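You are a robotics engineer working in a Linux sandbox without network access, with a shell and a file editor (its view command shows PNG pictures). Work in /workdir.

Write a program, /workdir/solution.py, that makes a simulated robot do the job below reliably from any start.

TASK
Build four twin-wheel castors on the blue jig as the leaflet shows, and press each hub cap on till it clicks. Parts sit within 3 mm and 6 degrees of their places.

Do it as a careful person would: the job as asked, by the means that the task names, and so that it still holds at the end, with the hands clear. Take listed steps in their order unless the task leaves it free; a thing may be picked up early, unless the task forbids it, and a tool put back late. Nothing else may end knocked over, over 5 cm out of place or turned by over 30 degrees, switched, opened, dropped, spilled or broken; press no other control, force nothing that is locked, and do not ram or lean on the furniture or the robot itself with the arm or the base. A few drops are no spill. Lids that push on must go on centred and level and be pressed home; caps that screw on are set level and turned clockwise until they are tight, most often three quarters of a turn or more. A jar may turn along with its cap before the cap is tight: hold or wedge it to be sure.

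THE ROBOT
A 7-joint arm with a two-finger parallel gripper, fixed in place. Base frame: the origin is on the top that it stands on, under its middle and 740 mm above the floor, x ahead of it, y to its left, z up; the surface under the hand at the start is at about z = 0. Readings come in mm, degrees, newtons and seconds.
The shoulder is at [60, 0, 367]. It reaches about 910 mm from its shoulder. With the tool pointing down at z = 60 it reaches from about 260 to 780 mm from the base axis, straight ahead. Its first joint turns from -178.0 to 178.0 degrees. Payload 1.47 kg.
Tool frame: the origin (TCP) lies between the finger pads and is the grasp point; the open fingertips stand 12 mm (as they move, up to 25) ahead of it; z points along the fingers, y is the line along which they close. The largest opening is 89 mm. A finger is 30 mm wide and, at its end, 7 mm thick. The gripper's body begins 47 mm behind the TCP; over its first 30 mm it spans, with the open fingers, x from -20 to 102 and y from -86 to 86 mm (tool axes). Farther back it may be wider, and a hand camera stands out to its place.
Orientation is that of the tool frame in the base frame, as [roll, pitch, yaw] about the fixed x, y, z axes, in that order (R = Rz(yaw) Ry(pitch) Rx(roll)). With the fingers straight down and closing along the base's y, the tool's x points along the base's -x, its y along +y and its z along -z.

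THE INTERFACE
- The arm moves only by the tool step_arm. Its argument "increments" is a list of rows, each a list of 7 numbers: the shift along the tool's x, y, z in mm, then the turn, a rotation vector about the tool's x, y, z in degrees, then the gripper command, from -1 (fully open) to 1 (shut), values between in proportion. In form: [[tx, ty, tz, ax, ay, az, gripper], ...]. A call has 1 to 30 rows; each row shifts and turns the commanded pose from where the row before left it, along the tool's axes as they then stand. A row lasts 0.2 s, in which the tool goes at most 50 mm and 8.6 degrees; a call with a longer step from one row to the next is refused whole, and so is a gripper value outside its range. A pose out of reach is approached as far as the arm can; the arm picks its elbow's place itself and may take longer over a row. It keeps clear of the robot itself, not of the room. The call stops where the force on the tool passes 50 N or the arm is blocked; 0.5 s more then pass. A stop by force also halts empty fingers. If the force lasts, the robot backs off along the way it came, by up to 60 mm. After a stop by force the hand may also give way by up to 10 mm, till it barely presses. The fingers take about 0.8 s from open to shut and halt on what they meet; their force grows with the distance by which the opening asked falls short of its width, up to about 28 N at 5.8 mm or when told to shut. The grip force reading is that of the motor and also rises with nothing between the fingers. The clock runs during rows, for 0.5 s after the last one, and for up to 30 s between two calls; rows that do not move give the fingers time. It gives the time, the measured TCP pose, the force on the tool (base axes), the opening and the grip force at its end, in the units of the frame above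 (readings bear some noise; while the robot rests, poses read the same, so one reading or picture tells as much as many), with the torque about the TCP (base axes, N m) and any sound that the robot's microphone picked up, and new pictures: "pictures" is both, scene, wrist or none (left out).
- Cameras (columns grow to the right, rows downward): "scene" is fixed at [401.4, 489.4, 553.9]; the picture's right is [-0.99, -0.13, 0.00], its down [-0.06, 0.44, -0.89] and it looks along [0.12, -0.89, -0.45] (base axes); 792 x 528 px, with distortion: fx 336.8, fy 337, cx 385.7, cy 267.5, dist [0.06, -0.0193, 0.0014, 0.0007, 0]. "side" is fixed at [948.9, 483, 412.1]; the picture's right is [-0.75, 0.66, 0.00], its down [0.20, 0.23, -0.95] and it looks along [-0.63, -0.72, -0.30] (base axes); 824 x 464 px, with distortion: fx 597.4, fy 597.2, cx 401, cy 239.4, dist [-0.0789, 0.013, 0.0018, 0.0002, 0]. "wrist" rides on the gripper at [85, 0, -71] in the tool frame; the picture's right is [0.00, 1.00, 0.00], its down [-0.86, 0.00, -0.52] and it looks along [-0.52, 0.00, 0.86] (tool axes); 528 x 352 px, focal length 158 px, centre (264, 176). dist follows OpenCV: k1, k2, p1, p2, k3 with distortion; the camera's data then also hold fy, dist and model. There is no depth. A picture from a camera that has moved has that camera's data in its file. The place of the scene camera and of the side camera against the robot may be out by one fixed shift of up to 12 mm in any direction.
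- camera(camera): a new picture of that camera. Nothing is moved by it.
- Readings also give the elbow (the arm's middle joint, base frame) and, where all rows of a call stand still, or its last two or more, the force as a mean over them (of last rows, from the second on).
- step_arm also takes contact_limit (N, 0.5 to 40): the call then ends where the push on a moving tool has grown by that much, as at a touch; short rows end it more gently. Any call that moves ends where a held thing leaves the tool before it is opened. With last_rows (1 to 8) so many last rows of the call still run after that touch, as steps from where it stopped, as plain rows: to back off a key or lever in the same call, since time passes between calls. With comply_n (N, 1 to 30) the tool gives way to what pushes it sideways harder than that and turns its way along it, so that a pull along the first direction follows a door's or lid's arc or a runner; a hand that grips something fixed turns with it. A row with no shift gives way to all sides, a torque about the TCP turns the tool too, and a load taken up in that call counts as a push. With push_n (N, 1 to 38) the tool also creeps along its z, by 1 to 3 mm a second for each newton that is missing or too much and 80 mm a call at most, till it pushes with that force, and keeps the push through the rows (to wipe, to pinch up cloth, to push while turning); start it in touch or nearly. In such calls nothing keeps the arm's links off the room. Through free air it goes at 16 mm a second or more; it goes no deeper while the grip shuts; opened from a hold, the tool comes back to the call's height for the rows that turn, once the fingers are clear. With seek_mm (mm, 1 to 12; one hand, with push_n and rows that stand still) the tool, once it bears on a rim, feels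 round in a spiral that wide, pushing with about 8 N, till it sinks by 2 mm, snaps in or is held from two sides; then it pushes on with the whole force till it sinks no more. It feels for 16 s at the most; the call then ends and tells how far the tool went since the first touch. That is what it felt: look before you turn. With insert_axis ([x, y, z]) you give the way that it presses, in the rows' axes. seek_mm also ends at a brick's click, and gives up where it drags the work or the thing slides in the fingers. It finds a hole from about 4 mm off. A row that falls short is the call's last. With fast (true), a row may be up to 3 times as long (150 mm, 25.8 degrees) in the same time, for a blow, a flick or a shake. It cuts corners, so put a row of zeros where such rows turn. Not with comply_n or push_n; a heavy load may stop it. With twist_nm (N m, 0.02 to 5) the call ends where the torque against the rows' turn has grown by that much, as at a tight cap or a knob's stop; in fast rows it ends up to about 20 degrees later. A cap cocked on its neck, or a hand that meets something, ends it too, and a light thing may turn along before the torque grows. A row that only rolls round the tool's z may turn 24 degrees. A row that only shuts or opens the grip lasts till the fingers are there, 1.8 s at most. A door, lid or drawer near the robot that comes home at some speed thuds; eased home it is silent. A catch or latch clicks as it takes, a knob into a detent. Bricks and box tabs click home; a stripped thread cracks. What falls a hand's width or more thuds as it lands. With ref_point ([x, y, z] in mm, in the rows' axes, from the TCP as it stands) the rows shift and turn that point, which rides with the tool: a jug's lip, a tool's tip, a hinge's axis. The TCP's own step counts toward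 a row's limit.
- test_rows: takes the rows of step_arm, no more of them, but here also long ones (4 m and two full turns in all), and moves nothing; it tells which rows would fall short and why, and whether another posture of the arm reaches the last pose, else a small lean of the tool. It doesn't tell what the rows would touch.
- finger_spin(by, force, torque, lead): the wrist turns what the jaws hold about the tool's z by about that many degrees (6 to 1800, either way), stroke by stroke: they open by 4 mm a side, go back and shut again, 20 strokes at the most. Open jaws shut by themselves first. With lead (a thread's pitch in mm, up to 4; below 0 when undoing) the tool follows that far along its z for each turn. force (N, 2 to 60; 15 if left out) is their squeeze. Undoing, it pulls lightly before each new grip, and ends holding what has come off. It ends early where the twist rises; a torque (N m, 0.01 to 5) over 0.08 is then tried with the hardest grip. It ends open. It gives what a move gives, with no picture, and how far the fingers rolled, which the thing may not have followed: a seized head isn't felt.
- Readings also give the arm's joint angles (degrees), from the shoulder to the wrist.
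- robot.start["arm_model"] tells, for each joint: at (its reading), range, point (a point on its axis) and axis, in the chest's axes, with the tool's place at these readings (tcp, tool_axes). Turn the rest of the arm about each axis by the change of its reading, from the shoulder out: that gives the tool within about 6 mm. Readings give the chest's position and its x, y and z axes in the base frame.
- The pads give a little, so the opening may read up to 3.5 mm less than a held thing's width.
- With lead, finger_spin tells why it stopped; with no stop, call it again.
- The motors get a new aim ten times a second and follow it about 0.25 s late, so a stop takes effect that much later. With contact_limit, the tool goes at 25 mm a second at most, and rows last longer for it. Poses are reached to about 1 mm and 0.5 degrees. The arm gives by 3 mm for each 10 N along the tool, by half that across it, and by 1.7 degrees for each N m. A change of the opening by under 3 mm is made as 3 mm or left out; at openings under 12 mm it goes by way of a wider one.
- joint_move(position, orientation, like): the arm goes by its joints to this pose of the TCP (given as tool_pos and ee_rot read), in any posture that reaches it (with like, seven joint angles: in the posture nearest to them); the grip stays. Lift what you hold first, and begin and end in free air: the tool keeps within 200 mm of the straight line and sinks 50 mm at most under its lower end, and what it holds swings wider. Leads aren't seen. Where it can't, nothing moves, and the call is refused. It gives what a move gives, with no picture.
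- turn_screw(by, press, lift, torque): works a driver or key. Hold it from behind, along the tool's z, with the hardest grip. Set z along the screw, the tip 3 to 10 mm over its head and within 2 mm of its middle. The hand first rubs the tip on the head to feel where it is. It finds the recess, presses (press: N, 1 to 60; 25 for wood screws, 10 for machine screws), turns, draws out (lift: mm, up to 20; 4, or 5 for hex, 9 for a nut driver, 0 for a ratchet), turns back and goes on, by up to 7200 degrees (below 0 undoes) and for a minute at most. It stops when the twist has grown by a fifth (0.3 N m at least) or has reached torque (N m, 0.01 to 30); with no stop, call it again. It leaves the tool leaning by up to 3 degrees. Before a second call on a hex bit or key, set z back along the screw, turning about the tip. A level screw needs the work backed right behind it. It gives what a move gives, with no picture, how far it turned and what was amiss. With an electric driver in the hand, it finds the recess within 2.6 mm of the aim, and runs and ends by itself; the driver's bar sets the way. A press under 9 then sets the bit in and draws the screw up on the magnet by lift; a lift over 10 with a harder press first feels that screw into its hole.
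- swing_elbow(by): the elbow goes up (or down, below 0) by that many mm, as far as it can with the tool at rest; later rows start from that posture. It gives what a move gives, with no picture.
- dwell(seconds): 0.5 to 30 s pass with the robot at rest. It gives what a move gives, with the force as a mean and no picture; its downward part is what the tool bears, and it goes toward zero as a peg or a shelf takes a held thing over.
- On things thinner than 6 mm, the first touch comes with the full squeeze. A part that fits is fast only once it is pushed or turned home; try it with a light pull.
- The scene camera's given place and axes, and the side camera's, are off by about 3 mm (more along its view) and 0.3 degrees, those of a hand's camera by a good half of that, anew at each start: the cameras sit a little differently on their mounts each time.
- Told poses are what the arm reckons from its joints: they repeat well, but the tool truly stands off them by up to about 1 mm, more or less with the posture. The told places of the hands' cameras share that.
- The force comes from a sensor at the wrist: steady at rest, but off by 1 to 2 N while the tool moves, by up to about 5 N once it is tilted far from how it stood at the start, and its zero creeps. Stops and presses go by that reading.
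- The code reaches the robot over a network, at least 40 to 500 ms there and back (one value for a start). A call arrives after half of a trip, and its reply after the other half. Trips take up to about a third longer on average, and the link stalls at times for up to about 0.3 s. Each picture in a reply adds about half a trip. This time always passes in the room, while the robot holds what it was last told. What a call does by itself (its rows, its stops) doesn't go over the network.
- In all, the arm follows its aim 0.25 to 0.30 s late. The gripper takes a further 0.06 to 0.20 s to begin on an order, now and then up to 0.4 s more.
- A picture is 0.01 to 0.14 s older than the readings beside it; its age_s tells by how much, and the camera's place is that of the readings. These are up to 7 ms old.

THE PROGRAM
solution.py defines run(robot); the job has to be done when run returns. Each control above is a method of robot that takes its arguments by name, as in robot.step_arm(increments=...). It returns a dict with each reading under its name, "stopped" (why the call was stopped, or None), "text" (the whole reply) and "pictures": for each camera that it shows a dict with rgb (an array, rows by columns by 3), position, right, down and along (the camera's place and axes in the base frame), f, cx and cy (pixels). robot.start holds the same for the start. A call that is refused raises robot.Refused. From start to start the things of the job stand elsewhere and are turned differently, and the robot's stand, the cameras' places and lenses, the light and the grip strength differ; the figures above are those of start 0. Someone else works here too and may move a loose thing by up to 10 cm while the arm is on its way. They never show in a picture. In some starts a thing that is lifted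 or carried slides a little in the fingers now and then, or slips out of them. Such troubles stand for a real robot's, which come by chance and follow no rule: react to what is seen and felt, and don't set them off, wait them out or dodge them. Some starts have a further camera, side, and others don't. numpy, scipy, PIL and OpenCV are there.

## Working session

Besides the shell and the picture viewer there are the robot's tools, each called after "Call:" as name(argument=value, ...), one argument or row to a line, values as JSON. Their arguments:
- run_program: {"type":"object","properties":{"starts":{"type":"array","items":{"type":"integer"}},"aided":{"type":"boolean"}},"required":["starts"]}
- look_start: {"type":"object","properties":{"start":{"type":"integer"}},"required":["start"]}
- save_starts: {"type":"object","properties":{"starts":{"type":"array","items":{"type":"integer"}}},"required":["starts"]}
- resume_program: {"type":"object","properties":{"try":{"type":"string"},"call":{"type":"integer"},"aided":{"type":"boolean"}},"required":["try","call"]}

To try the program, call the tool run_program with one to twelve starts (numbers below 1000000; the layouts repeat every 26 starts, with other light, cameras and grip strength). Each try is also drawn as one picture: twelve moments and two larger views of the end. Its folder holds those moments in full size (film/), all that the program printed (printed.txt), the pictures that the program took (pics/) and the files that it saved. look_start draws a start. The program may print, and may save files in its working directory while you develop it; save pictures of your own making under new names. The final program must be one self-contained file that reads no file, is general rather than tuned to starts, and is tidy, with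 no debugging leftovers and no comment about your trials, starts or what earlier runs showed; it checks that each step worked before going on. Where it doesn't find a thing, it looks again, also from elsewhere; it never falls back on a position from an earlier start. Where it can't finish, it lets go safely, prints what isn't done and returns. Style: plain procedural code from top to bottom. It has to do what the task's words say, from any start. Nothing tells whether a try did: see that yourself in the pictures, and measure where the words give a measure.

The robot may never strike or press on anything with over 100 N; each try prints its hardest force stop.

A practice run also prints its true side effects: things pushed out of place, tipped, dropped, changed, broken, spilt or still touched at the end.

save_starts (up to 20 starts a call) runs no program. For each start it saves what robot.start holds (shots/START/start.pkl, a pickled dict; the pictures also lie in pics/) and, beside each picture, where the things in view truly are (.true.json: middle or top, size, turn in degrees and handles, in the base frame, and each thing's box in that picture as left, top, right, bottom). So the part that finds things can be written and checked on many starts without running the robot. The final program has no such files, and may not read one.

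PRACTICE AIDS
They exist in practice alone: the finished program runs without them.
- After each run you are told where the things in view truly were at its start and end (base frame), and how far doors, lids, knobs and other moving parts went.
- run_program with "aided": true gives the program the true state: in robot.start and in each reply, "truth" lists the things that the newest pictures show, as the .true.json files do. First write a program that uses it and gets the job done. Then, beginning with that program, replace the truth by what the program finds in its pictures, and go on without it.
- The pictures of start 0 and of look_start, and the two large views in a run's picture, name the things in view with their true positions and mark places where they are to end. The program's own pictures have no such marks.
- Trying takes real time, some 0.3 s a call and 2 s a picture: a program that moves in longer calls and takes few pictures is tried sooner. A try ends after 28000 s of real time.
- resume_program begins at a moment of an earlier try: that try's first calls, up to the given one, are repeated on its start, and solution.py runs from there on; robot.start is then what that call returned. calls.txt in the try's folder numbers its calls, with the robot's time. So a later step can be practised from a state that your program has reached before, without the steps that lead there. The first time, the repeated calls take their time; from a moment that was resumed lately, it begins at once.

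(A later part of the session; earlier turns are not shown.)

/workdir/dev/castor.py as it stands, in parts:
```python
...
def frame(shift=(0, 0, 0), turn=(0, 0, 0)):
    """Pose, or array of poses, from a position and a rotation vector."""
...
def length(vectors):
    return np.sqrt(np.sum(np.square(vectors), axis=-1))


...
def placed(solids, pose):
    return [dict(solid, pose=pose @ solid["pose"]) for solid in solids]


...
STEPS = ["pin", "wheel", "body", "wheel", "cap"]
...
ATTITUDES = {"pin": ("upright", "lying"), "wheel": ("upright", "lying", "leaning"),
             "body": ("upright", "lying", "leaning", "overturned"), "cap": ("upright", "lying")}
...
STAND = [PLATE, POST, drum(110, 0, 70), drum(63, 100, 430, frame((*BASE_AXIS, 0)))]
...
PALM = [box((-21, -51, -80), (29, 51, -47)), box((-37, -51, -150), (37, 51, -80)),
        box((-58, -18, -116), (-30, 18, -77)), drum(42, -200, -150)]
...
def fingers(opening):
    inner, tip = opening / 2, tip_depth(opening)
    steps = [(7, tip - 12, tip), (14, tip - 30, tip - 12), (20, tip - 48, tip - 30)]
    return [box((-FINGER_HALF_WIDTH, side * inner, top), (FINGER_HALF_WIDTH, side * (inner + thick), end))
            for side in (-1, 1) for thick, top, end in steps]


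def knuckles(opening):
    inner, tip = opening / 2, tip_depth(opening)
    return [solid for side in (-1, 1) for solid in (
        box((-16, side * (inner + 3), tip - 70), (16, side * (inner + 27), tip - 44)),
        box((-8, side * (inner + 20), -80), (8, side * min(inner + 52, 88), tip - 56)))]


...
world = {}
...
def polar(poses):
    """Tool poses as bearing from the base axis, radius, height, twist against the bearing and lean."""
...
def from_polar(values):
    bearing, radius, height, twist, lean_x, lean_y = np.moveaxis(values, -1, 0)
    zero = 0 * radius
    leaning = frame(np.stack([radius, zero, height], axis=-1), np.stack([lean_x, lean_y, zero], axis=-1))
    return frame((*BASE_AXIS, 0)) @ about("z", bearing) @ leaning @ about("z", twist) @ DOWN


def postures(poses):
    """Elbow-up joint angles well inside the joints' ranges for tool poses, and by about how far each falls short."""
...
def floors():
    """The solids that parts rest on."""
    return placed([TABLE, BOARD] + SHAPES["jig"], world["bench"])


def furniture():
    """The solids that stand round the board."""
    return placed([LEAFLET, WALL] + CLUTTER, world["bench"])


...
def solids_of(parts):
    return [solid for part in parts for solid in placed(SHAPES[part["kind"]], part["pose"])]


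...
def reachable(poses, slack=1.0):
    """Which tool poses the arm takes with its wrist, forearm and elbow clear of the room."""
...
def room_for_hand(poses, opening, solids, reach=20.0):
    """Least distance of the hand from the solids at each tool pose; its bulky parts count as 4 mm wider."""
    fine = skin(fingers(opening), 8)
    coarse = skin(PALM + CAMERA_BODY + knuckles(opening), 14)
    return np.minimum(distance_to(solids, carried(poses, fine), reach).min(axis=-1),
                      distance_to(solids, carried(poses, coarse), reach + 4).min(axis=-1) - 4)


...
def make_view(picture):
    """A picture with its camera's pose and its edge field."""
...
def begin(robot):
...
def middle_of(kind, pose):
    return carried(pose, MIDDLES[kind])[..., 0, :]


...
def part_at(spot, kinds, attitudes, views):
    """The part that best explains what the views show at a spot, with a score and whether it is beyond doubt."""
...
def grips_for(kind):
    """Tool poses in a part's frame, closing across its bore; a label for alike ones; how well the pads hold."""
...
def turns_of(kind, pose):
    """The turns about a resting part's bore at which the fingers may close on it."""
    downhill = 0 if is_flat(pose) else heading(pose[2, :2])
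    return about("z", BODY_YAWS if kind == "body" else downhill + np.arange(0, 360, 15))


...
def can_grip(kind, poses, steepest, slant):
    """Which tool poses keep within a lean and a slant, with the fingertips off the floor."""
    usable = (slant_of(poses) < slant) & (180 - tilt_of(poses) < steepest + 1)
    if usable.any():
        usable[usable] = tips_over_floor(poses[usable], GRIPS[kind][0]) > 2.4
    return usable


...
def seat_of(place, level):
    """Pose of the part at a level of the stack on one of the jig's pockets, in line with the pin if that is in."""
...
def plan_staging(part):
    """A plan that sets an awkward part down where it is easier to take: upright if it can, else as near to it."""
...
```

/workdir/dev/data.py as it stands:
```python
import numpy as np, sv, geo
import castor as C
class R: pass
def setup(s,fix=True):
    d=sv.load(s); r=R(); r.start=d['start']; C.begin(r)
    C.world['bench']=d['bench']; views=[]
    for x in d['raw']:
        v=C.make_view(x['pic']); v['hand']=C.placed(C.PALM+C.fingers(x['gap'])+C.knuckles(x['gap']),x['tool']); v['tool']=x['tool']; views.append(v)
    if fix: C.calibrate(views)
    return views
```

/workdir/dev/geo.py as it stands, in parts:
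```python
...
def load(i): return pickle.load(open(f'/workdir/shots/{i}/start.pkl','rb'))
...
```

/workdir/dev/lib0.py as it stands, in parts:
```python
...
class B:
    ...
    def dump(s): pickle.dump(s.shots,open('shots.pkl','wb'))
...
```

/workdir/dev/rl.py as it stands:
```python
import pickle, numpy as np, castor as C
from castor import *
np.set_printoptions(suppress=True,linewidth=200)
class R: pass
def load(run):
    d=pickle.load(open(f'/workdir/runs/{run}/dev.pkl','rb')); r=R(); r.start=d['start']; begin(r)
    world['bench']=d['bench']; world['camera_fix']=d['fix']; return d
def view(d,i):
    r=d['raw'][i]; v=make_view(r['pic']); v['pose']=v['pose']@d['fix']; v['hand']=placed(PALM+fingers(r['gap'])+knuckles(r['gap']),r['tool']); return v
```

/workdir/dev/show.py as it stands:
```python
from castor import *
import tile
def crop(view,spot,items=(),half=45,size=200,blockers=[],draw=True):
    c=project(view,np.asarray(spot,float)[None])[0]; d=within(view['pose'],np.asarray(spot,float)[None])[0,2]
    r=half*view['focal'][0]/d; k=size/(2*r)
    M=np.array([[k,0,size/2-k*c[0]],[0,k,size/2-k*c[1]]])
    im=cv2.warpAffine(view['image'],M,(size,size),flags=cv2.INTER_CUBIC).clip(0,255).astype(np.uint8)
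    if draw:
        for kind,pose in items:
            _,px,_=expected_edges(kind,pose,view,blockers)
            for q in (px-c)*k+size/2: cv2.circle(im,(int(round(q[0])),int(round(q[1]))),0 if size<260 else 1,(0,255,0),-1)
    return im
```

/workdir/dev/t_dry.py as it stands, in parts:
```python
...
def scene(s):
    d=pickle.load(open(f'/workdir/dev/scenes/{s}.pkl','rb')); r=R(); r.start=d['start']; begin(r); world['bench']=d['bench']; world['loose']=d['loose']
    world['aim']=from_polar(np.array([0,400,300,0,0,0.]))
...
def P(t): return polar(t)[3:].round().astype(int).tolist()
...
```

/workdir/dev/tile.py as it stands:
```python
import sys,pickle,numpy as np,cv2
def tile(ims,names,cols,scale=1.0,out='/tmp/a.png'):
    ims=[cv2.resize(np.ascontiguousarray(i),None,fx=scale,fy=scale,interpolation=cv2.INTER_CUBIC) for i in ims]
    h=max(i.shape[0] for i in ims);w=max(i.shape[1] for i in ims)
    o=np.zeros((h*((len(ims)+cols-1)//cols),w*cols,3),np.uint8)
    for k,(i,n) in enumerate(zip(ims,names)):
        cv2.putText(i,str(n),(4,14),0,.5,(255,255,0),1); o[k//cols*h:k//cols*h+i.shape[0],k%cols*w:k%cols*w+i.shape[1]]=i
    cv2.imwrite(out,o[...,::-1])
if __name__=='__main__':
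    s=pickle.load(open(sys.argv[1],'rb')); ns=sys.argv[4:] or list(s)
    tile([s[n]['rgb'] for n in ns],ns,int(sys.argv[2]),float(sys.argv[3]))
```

View /workdir/runs/037_start100/film.png

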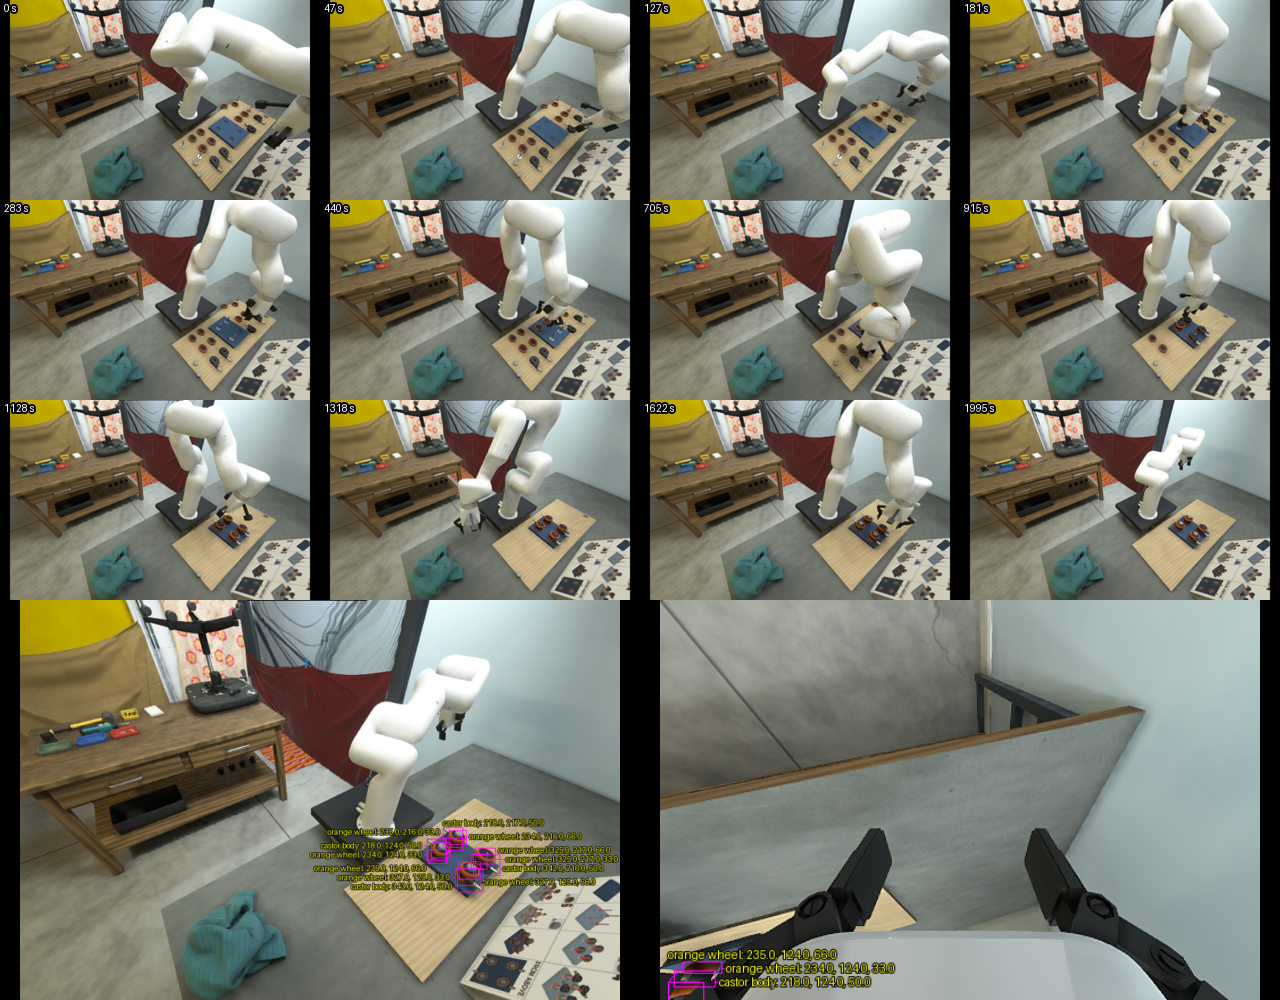

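View /workdir/runs/037_start111/film.png

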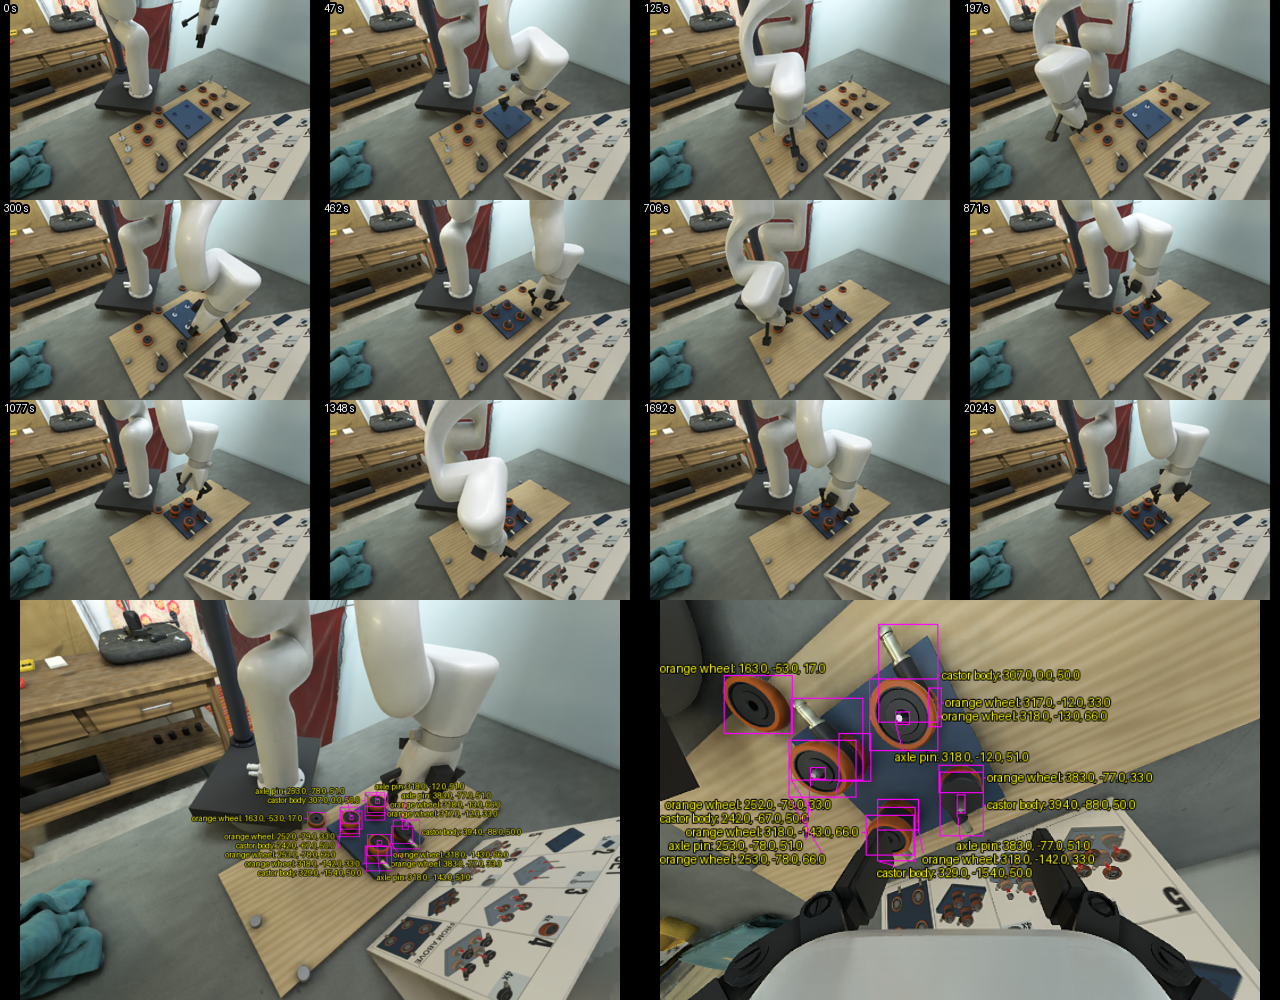

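```bash
cd /workdir/runs; cat 037_start100/pics/1319_wrist.json; echo; ls 037_start100/pics | sed 's/_wrist.*//' | sort -n | uniq | tail -110 | tr '\n' ' '; cat ../dev/mkscenes.py; sed -n 1,3p 037_start111/printed.txt
```

```text
766 778 785 791 806 811 815 821 825 830 837 842 847 854 858 862 868 872 875 879 883 887 891 896 901 907 910 913 920 925 930 940 944 949 952 956 960 964 968 972 976 980 986 989 992 998 1009 1018 1024 1041 1052 1061 1067 1082 1099 1105 1110 1115 1126 1135 1141 1163 1168 1172 1179 1182 1186 1190 1194 1198 1202 1207 1211 1216 1220 1224 1232 1235 1238 1246 1251 1256 1263 1267 1271 1275 1279 1283 1287 1292 1297 1302 1306 1310 1317 1320 1323 1330 1334 1338 1342 1346 1350 1354 1358 1362 1366 1372 1379 1384 from castor import *
import data, geo, sys, time, pickle
from multiprocessing import Pool
cv2.setNumThreads(1)
N={'axle pin':'pin','orange wheel':'wheel','castor body':'body'}
def one(s):
    views=data.setup(s); D=find_parts(views); T=geo.truth(s); o=f'{s} '
    world['loose']=[p for p in world['loose'] if p['kind']!='pin' or is_flat(p['pose'])]
    for t in T:
        if t['name']=='axle pin' and t['tilt']>20:
            p=part_at(np.array(t['centre']),['pin'],['lying'],views); world['loose'].append(p)
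            m=middle_of('pin',p['pose'])
            o+=f"| lying {t['centre']} yaw {t['yaw']} fit {heading(p['pose'][:2,2]):.0f} sc {p['score']:.2f} e {length(m-t['centre']):.1f} r {length(m[:2]-BASE_AXIS):.0f} dir {wrapped(heading(p['pose'][:2,2])-heading(m[:2]-BASE_AXIS)):.0f}"
    for d in best_first(D):
        if is_wanted(d) and d["score"]>0.2:
            spot=middle_of(d['kind'],d['pose'])
            p=part_at(spot,['cap'],ATTITUDES['cap'],views) if d['kind']=='cap' else d
            world['loose'].append(p); o+=f"| doubt {p['kind']} {p['score']:.2f} t{tilt_of(p['pose']):.0f}"
    o+=f" lacking {[lacking(k) for k in GRIPS]}"
    pickle.dump(dict(loose=world['loose'],bench=world['bench'],start=world['robot'].start),open(f'/workdir/dev/scenes/{s}.pkl','wb'))
    return o
if __name__=='__main__':
    with Pool(2) as p:
        for o in p.imap(one,list(map(int,sys.argv[1:])) or range(26)): print(o,flush=True)
Setback: no wheel could be taken.
Setback: no wheel could be taken.
Setback: no wheel could be taken.cat: 037_start100/pics/1319_wrist.json: No such file or directory
```

```bash
cd /workdir/dev; cat > t_7.py <<'E'
from t_dry import *
import copy
rng=np.random.default_rng(0)
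for trial in range(6):
    scene(7)
    W=min((p for p in world['loose'] if p['kind']=='wheel'),key=lambda p:length(p['pose'][:2,3]-(163,-53)))
    if trial: W['pose']=frame((*rng.normal(0,1.2,2),0))@W['pose']; world['bench']=frame((*rng.normal(0,1,2),0))@world['bench']
    o=[W['pose'][:2,3].round(1)]
    loose=list(world['loose'])
    for h in (0,1,2,3,4):
        world['stacks']=[[] for _ in range(4)]
        world['stacks']=[[{'kind':k,'pose':seat_of(pl,l)} for l,k in enumerate(STEPS[:h])] for pl in range(4)]
        world['loose']=[p for p in loose if p['kind']!='pin' or h==0] if h<2 else [W]
        for cr in (False,True):
            world['cramped']=cr; pl=plan_staging(W); o.append((h,cr,pl and (round(pl['cost']),P(W['pose']@pl['grip']))))
    print(o)
E
OMP_NUM_THREADS=1 python t_7.py
```

```text
[array([164.6, -53.6]), (0, False, (36, [28, -14, 27])), (0, True, (40, [28, -14, 27])), (1, False, (36, [28, -14, 27])), (1, True, (40, [28, -14, 27])), (2, False, (42, [43, -20, 22])), (2, True, (41, [43, -20, 22])), (3, False, None), (3, True, None), (4, False, None), (4, True, None)]
[array([164.7, -53.8]), (0, False, (36, [28, -14, 27])), (0, True, (40, [28, -14, 27])), (1, False, (36, [28, -14, 27])), (1, True, (40, [28, -14, 27])), (2, False, (41, [43, -20, 22])), (2, True, (41, [43, -20, 22])), (3, False, None), (3, True, None), (4, False, None), (4, True, None)]
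[array([163.9, -53.2]), (0, False, (36, [28, -14, 27])), (0, True, (40, [28, -14, 27])), (1, False, (37, [28, -14, 27])), (1, True, (40, [28, -14, 27])), (2, False, (44, [43, -20, 22])), (2, True, (43, [43, -20, 22])), (3, False, None), (3, True, (70, [43, -20, 22])), (4, False, None), (4, True, None)]
[array([163.7, -55.2]), (0, False, (36, [28, -14, 26])), (0, True, (40, [28, -14, 26])), (1, False, (36, [28, -14, 26])), (1, True, (40, [28, -14, 26])), (2, False, (45, [44, -21, 22])), (2, True, (44, [44, -21, 22])), (3, False, None), (3, True, None), (4, False, None), (4, True, None)]
[array([161.8, -53.9]), (0, False, (36, [28, -14, 26])), (0, True, (40, [28, -14, 26])), (1, False, (36, [28, -14, 26])), (1, True, (40, [28, -14, 26])), (2, False, None), (2, True, (49, [28, -14, 26])), (3, False, None), (3, True, None), (4, False, None), (4, True, None)]
[array([163.9, -54. ]), (0, False, (36, [28, -14, 27])), (0, True, (40, [28, -14, 27])), (1, False, (37, [28, -14, 27])), (1, True, (40, [28, -14, 27])), (2, False, (44, [43, -21, 22])), (2, True, (43, [43, -21, 22])), (3, False, None), (3, True, None), (4, False, None), (4, True, None)]
```

```bash
cd /workdir/runs; cat 037_start100/pics/1384_wrist.json; echo; python - <<'E'
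import json,glob,numpy as np,re
np.set_printoptions(suppress=True,linewidth=200)
F=sorted(glob.glob('/workdir/runs/037_start100/pics/*_wrist.json'),key=lambda f:int(re.findall(r'(\d+)_wrist',f)[0]))
for f in F[-62:]:
    j=json.load(open(f)); p=np.array(j['position']); a=np.array(j['along']); d=np.array(j['down'])
    z=0.857*a-0.515*d; x=-0.515*a-0.857*d; t=p-85*x+71*z; s=a*np.cos(.1)+d*np.sin(.1); hit=p+s*(14-p[2])/s[2]
    print(f.split('/')[-1][:4],'tcp',t.round(),'hit',hit[:2].round(),end=' | ' if F.index(f)%2 else '\n')
E
```

```text
{"position": [-150.2, 771.4, 169.7], "right": [0.9645, 0.2642, -0.0028], "down": [0.2276, -0.8249, 0.5174], "along": [0.1345, -0.4996, -0.8558], "f": 158.5, "cx": 264.0, "cy": 176.0, "age_s": 0.051}
1024 tcp [225. 120. 151.] hit [128.  63.]
1041 tcp [363. 516.  82.] hit [354. 500.] | 1052 tcp [234. 217. 119.] hit [201. 183.]
1061 tcp [233. 216. 120.] hit [199. 183.] | 1067 tcp [234. 215. 147.] hit [185. 165.]
1082 tcp [298. 560.  75.] hit [299. 547.] | 1099 tcp [ 68. 459. 106.] hit [  3. 500.]
1105 tcp [ 79. 434. 106.] hit [ 76. 358.] | 1110 tcp [ 94. 458. 106.] hit [161. 492.]
1115 tcp [ 81. 455.  73.] hit [ 81. 443.] | 1126 tcp [327. 125. 121.] hit [285. 100.]
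1135 tcp [327. 125. 120.] hit [284. 101.] | 1141 tcp [325. 124. 149.] hit [264.  89.]
1163 tcp [328. 204. 142.] hit [319. 268.] | 1168 tcp [336. 225. 143.] hit [287. 183.]
1172 tcp [315. 221. 143.] hit [374. 198.] | 1179 tcp [  70. -248.  148.] hit [  45. -256.]
1182 tcp [ 150. -167.  149.] hit [ 143. -192.] | 1186 tcp [ 330. -292.  148.] hit [ 326. -318.]
1190 tcp [ 359. -132.  149.] hit [ 366. -158.] | 1194 tcp [388.  48. 148.] hit [406.  30.]
1198 tcp [401. 230. 148.] hit [426. 222.] | 1202 tcp [216. 111. 148.] hit [243. 107.]
1207 tcp [404. 406. 149.] hit [431. 404.] | 1211 tcp [405. 575. 149.] hit [431. 577.]
1216 tcp [193. 267. 148.] hit [217. 273.] | 1220 tcp [190. 433. 149.] hit [215. 442.]
1224 tcp [189. 596. 148.] hit [214. 607.] | 1232 tcp [161.  17. 135.] hit [-50. -18.]
1235 tcp [161.  16. 135.] hit [-50. -19.] | 1238 tcp [161.  16. 135.] hit [-59. -20.]
1246 tcp [329. 205. 142.] hit [319. 268.] | 1251 tcp [336. 224. 143.] hit [285. 183.]
1256 tcp [315. 222. 142.] hit [376. 198.] | 1263 tcp [  71. -221.  148.] hit [  46. -231.]
1267 tcp [ 174. -152.  149.] hit [ 171. -178.] | 1271 tcp [ 334. -263.  148.] hit [ 332. -289.]
1275 tcp [ 362. -111.  149.] hit [ 371. -136.] | 1279 tcp [389.  55. 148.] hit [408.  37.]
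1283 tcp [400. 224. 147.] hit [425. 214.] | 1287 tcp [212. 115. 149.] hit [238. 112.]
1292 tcp [403. 387. 148.] hit [429. 384.] | 1297 tcp [404. 543. 148.] hit [430. 544.]
1302 tcp [192. 259. 148.] hit [217. 266.] | 1306 tcp [191. 413. 148.] hit [216. 422.]
1310 tcp [189. 565. 148.] hit [213. 575.] | 1317 tcp [164.  18. 135.] hit [-51. -20.]
1320 tcp [163.  19. 136.] hit [-54. -20.] | 1323 tcp [163.  19. 136.] hit [-55. -20.]
1330 tcp [  37. -159.  133.] hit [  28. -155.] | 1334 tcp [  53. -333.  148.] hit [  78. -339.]
1338 tcp [ 296. -288.  148.] hit [ 319. -275.] | 1342 tcp [277. -71. 148.] hit [292. -51.]
1346 tcp [217. 132. 148.] hit [207. 155.] | 1350 tcp [188. 304. 149.] hit [166. 319.]
1354 tcp [182. 487. 148.] hit [157. 496.] | 1358 tcp [180. 677. 149.] hit [155. 684.]
1362 tcp [-72. 654. 148.] hit [-99. 651.] | 1366 tcp [-72. 455. 148.] hit [-97. 451.]
1372 tcp [ 52. 251. 147.] hit [ 77. 245.] | 1379 tcp [-128.  727.  108.] hit [-276.  766.]
1384 tcp [-128.  689.   99.] hit [-120.  659.] | 
```

```bash
cd /workdir/dev; python - <<'E'
import cv2,tile
N=[1141,1220,1238,1323,1354,1358,1362,1366,1372,1379,1384,1330]
tile.tile([cv2.imread(f'/workdir/runs/037_start100/pics/{n}_wrist.png')[...,::-1] for n in N],N,3)
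E
sed -n '1128,1145p' ../runs/037_start100/calls.txt | tr '\n' ';'
```

```text
1128 1655.8 s camera;1129 1658.4 s joint_move;1130 1660.0 s joint_move;1131 1660.9 s step_arm;1132 1661.2 s camera;1133 1663.3 s joint_move;1134 1664.4 s joint_move;1135 1665.3 s step_arm;1136 1665.5 s camera;1137 1668.3 s joint_move;1138 1669.6 s joint_move;1139 1670.5 s step_arm;1140 1670.7 s camera;1141 1673.4 s joint_move;1142 1674.8 s joint_move;1143 1676.2 s joint_move;1144 1677.9 s step_arm;1145 1678.1 s camera;
```

View /tmp/a.png

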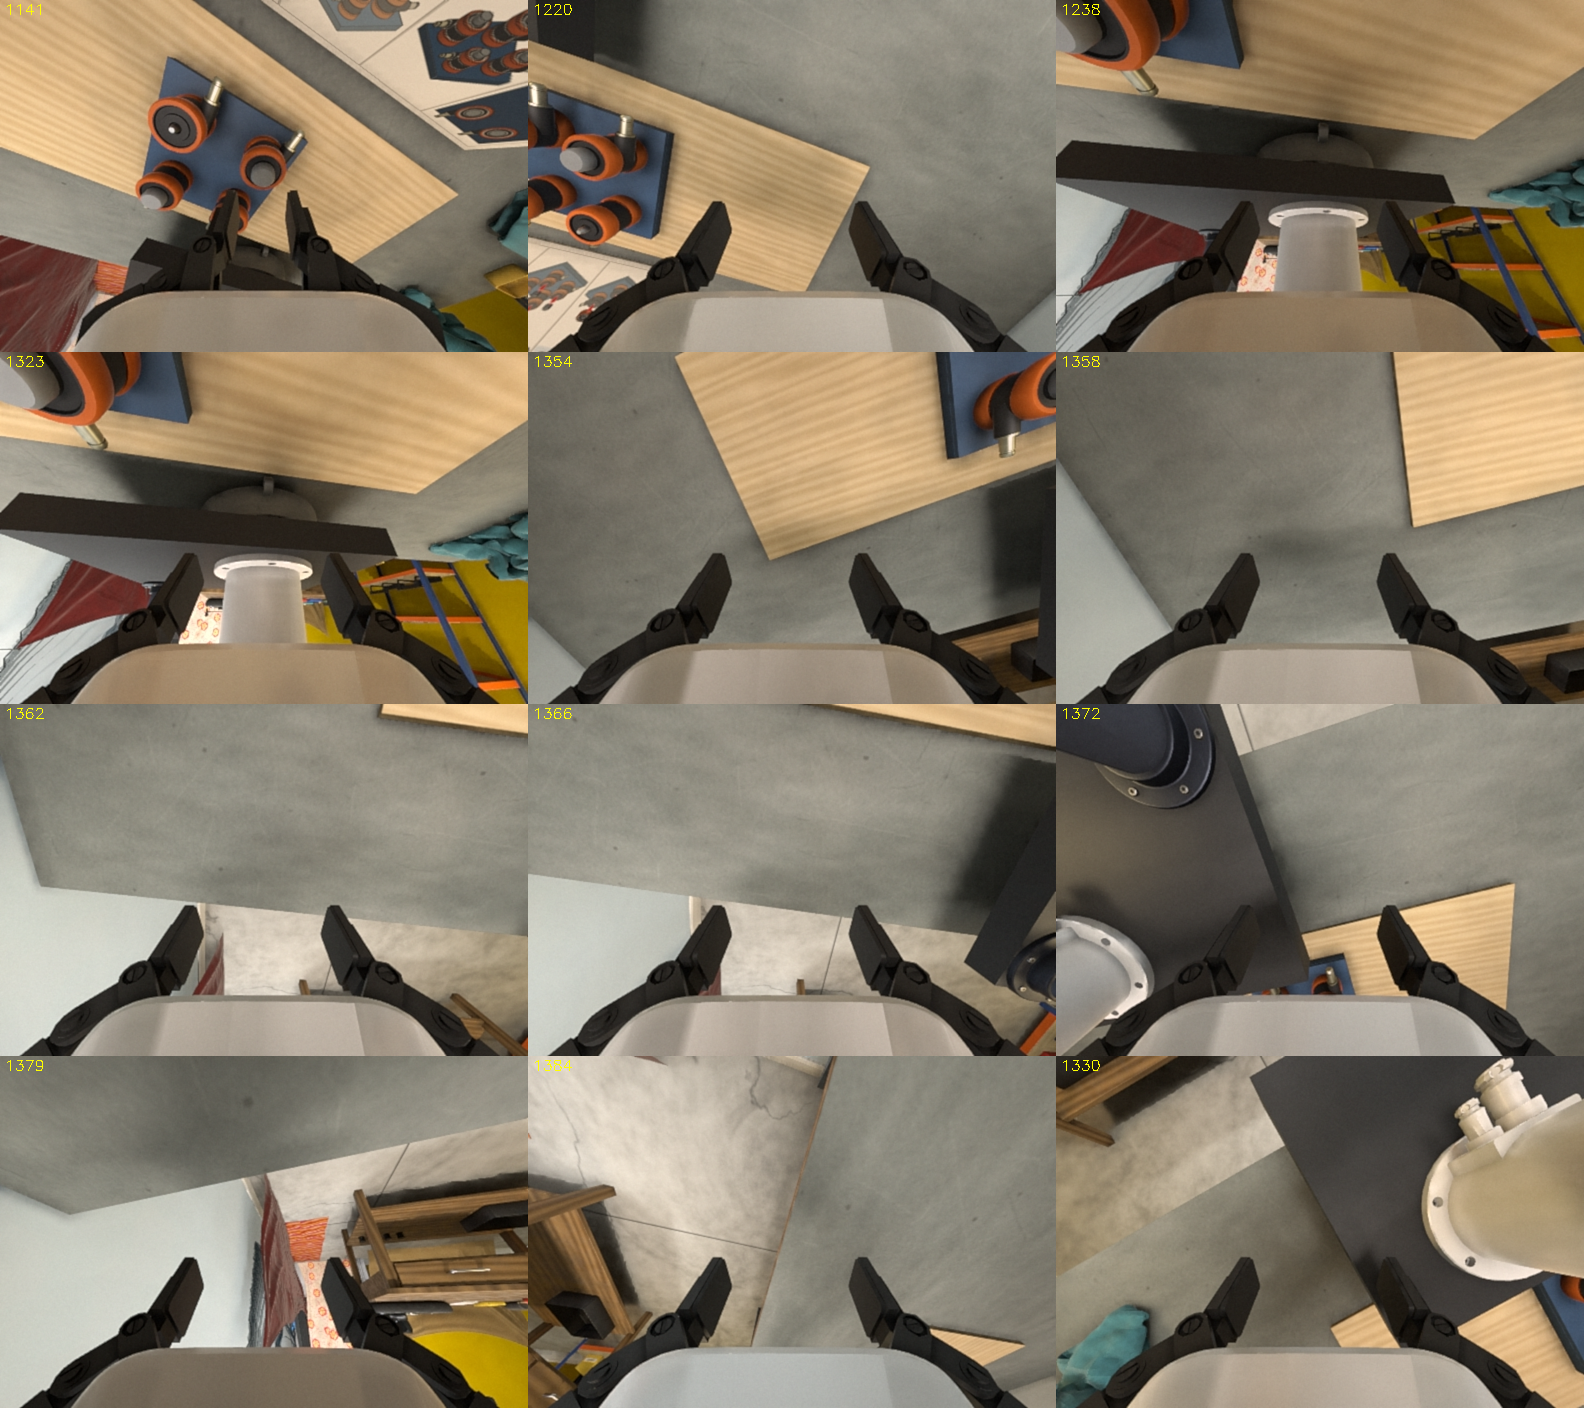

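```bash
cd /workdir/dev; cat > pv.py <<'E'
from rl import *
import json
def pview(run,n,gap=88.8):
    j=json.load(open(f'/workdir/runs/{run}/pics/{n:03d}_wrist.json')); j['rgb']=cv2.imread(f'/workdir/runs/{run}/pics/{n:03d}_wrist.png')[...,::-1].copy()
    v=make_view(j); a=np.array(j['along']); d=np.array(j['down']); z=0.857*a-0.515*d; x=-0.515*a-0.857*d
    T=frame(np.array(j['position'])-85*x+71*z); T[:3,:3]=np.column_stack([x,np.cross(z,x),z])
    v['pose']=v['pose']@world['camera_fix']; v['hand']=placed(PALM+fingers(gap)+knuckles(gap),T); return v
def scene(s,height=0):
    d=pickle.load(open(f'/workdir/dev/scenes/{s}.pkl','rb')); r=R(); r.start=d['start']; begin(r); world['bench']=d['bench']; world['loose']=d['loose']
    world['aim']=from_polar(np.array([0,400,300,0,0,0.]))
    world['stacks']=[[{'kind':k,'pose':seat_of(pl,l)} for l,k in enumerate(STEPS[:height])] for pl in range(4)]
E
cat > t_100.py <<'E'
from pv import *
import show,tile
scene(22,5); world['loose']=[]
print(world['arm']['range'])
V=[pview('037_start100',n) for n in (1232,1238,1317,1323)]
p=part_at(np.array([118,15,12.]),['cap'],ATTITUDES['cap'],V); print(p['score'],p['pose'].round(2),middle_of('cap',p['pose']))
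pickle.dump(p,open('/tmp/cap100.pkl','wb'))
tile.tile([show.crop(v,middle_of('cap',p['pose']),[('cap',p['pose'])],half=90,size=500) for v in V[:2]],range(2),2)
world['loose']=[p]
grips,label,hold=grips_for('cap'); turns=turns_of('cap',p['pose']); picks=(p['pose']@turns[:,None]@grips)
for steep in (72,85):
  ok=can_grip('cap',picks,steep,33)&(hold>=3.3); Q=picks[ok]; print(steep,'can_grip',len(Q))
  Q=Q[np.random.default_rng(0).permutation(len(Q))[:3000]]
  S=STAND+furniture()+solids_of(sum(world['stacks'],[]))
  room=room_for_hand(Q,32,S,12); fl=room_for_hand(Q,32,floors(),5); print('room',(room>0).sum(),'floor',((room>0)&(fl>2)).sum())
  G=Q[(room>-2)&(fl>0)]
  if len(G):
    ang,short=postures(G); r=reachable(G); print('reach',r.sum())
    for i in np.argsort(short)[:8]: print(polar(G[i]).round(),G[i][:3,2].round(2),ang[i].round(),short[i].round(1),r[i],room_for_hand(G[i:i+1],32,S,12).round(1))
E
OMP_NUM_THREADS=1 python t_100.py
```

```text
[[-175.  175.]
 [-116.  118.]
 [-175.  175.]
 [  -3.  181.]
 [-175.  175.]
 [ -95.  178.]
 [-175.  175.]]
0.6463253044330355 [[  0.    -0.99  -0.12 124.18]
 [ -0.03  -0.12   0.99   0.44]
 [ -1.     0.    -0.03  12.37]
 [  0.     0.     0.     1.  ]] [123.47455786   6.39144378  12.19011639]
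72 can_grip 106
room 0 floor 0
85 can_grip 140
room 0 floor 0
```

View /tmp/a.png

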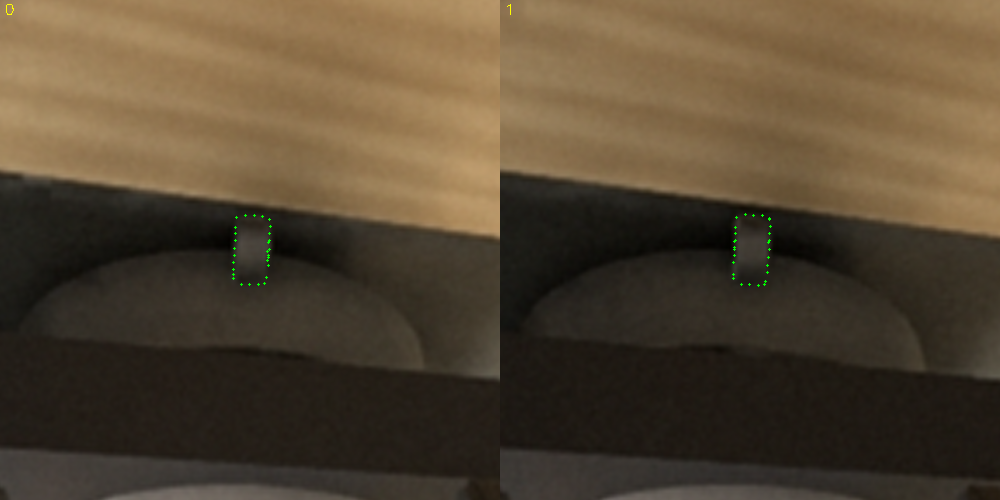

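```bash
cd /workdir/dev && ls && wc -l p*.py && cat mk.sh final.sh ed.py
```

```text
__pycache__
bak
castor.py
data.py
devrun.py
ed.py
final.py
final.sh
fit_centres.py
fit_dims.py
fit_jig.py
geo.py
kin0.py
lib0.py
mk.sh
mkscenes.py
mosaic.py
mosaic2.py
p1_geometry.py
p2_motion.py
p3_vision.py
p4_parts.py
p5_grasp.py
p6_work.py
pv.py
resume.py
rl.py
scenes
show.py
stress.py
stress2.py
sv.py
t_100.py
t_7.py
t_b.py
t_c.py
t_c2.py
t_c3.py
t_c4.py
t_c5.py
t_dev.py
t_dry.py
t_find.py
t_grey.py
t_insp.py
t_lb.py
t_lb2.py
t_lb3.py
t_lying.py
t_mc.py
t_perch.py
t_plain.py
t_plan.py
t_r.py
t_rod.py
t_rod2.py
t_rod3.py
t_rod4.py
t_rod5.py
t_rough.py
t_sc.py
t_sc2.py
t_see.py
t_show.py
t_slide.py
t_spots.py
t_stack.py
t_stuck.py
t_stuck2.py
t_stuck3.py
t_stuck4.py
t_stuck5.py
t_sunk.py
t_tmp.py
t_w6.py
t_yaw.py
t_yaw2.py
tile.py
wrapper.py
  234 p1_geometry.py
  222 p2_motion.py
  289 p3_vision.py
  283 p4_parts.py
  179 p5_grasp.py
  471 p6_work.py
   11 pv.py
 1689 total
#!/bin/sh
cd /workdir/dev; cat p[0-9]_*.py > castor.py
#!/bin/bash
cd /workdir/dev
cat p[0-9]_*.py | grep -v '#D$' | python3 -c "import sys; s=sys.stdin.read().rstrip()+'\n'; open('/workdir/dev/final.py','w').write(s)"
python3 -m pyflakes final.py 2>/dev/null | head
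python3 -c "import ast;ast.parse(open('/workdir/dev/final.py').read())"
awk 'length>120{print FILENAME": "FNR": "length}' final.py
grep -n 'note(' final.py
wc -l final.py
def sub(f,a,b,n=1):
    s=open(f).read(); assert s.count(a)>=1,(f,a)
    if n: assert s.count(a)==n,(f,a,s.count(a))
    open(f,'w').write(s.replace(a,b))
```

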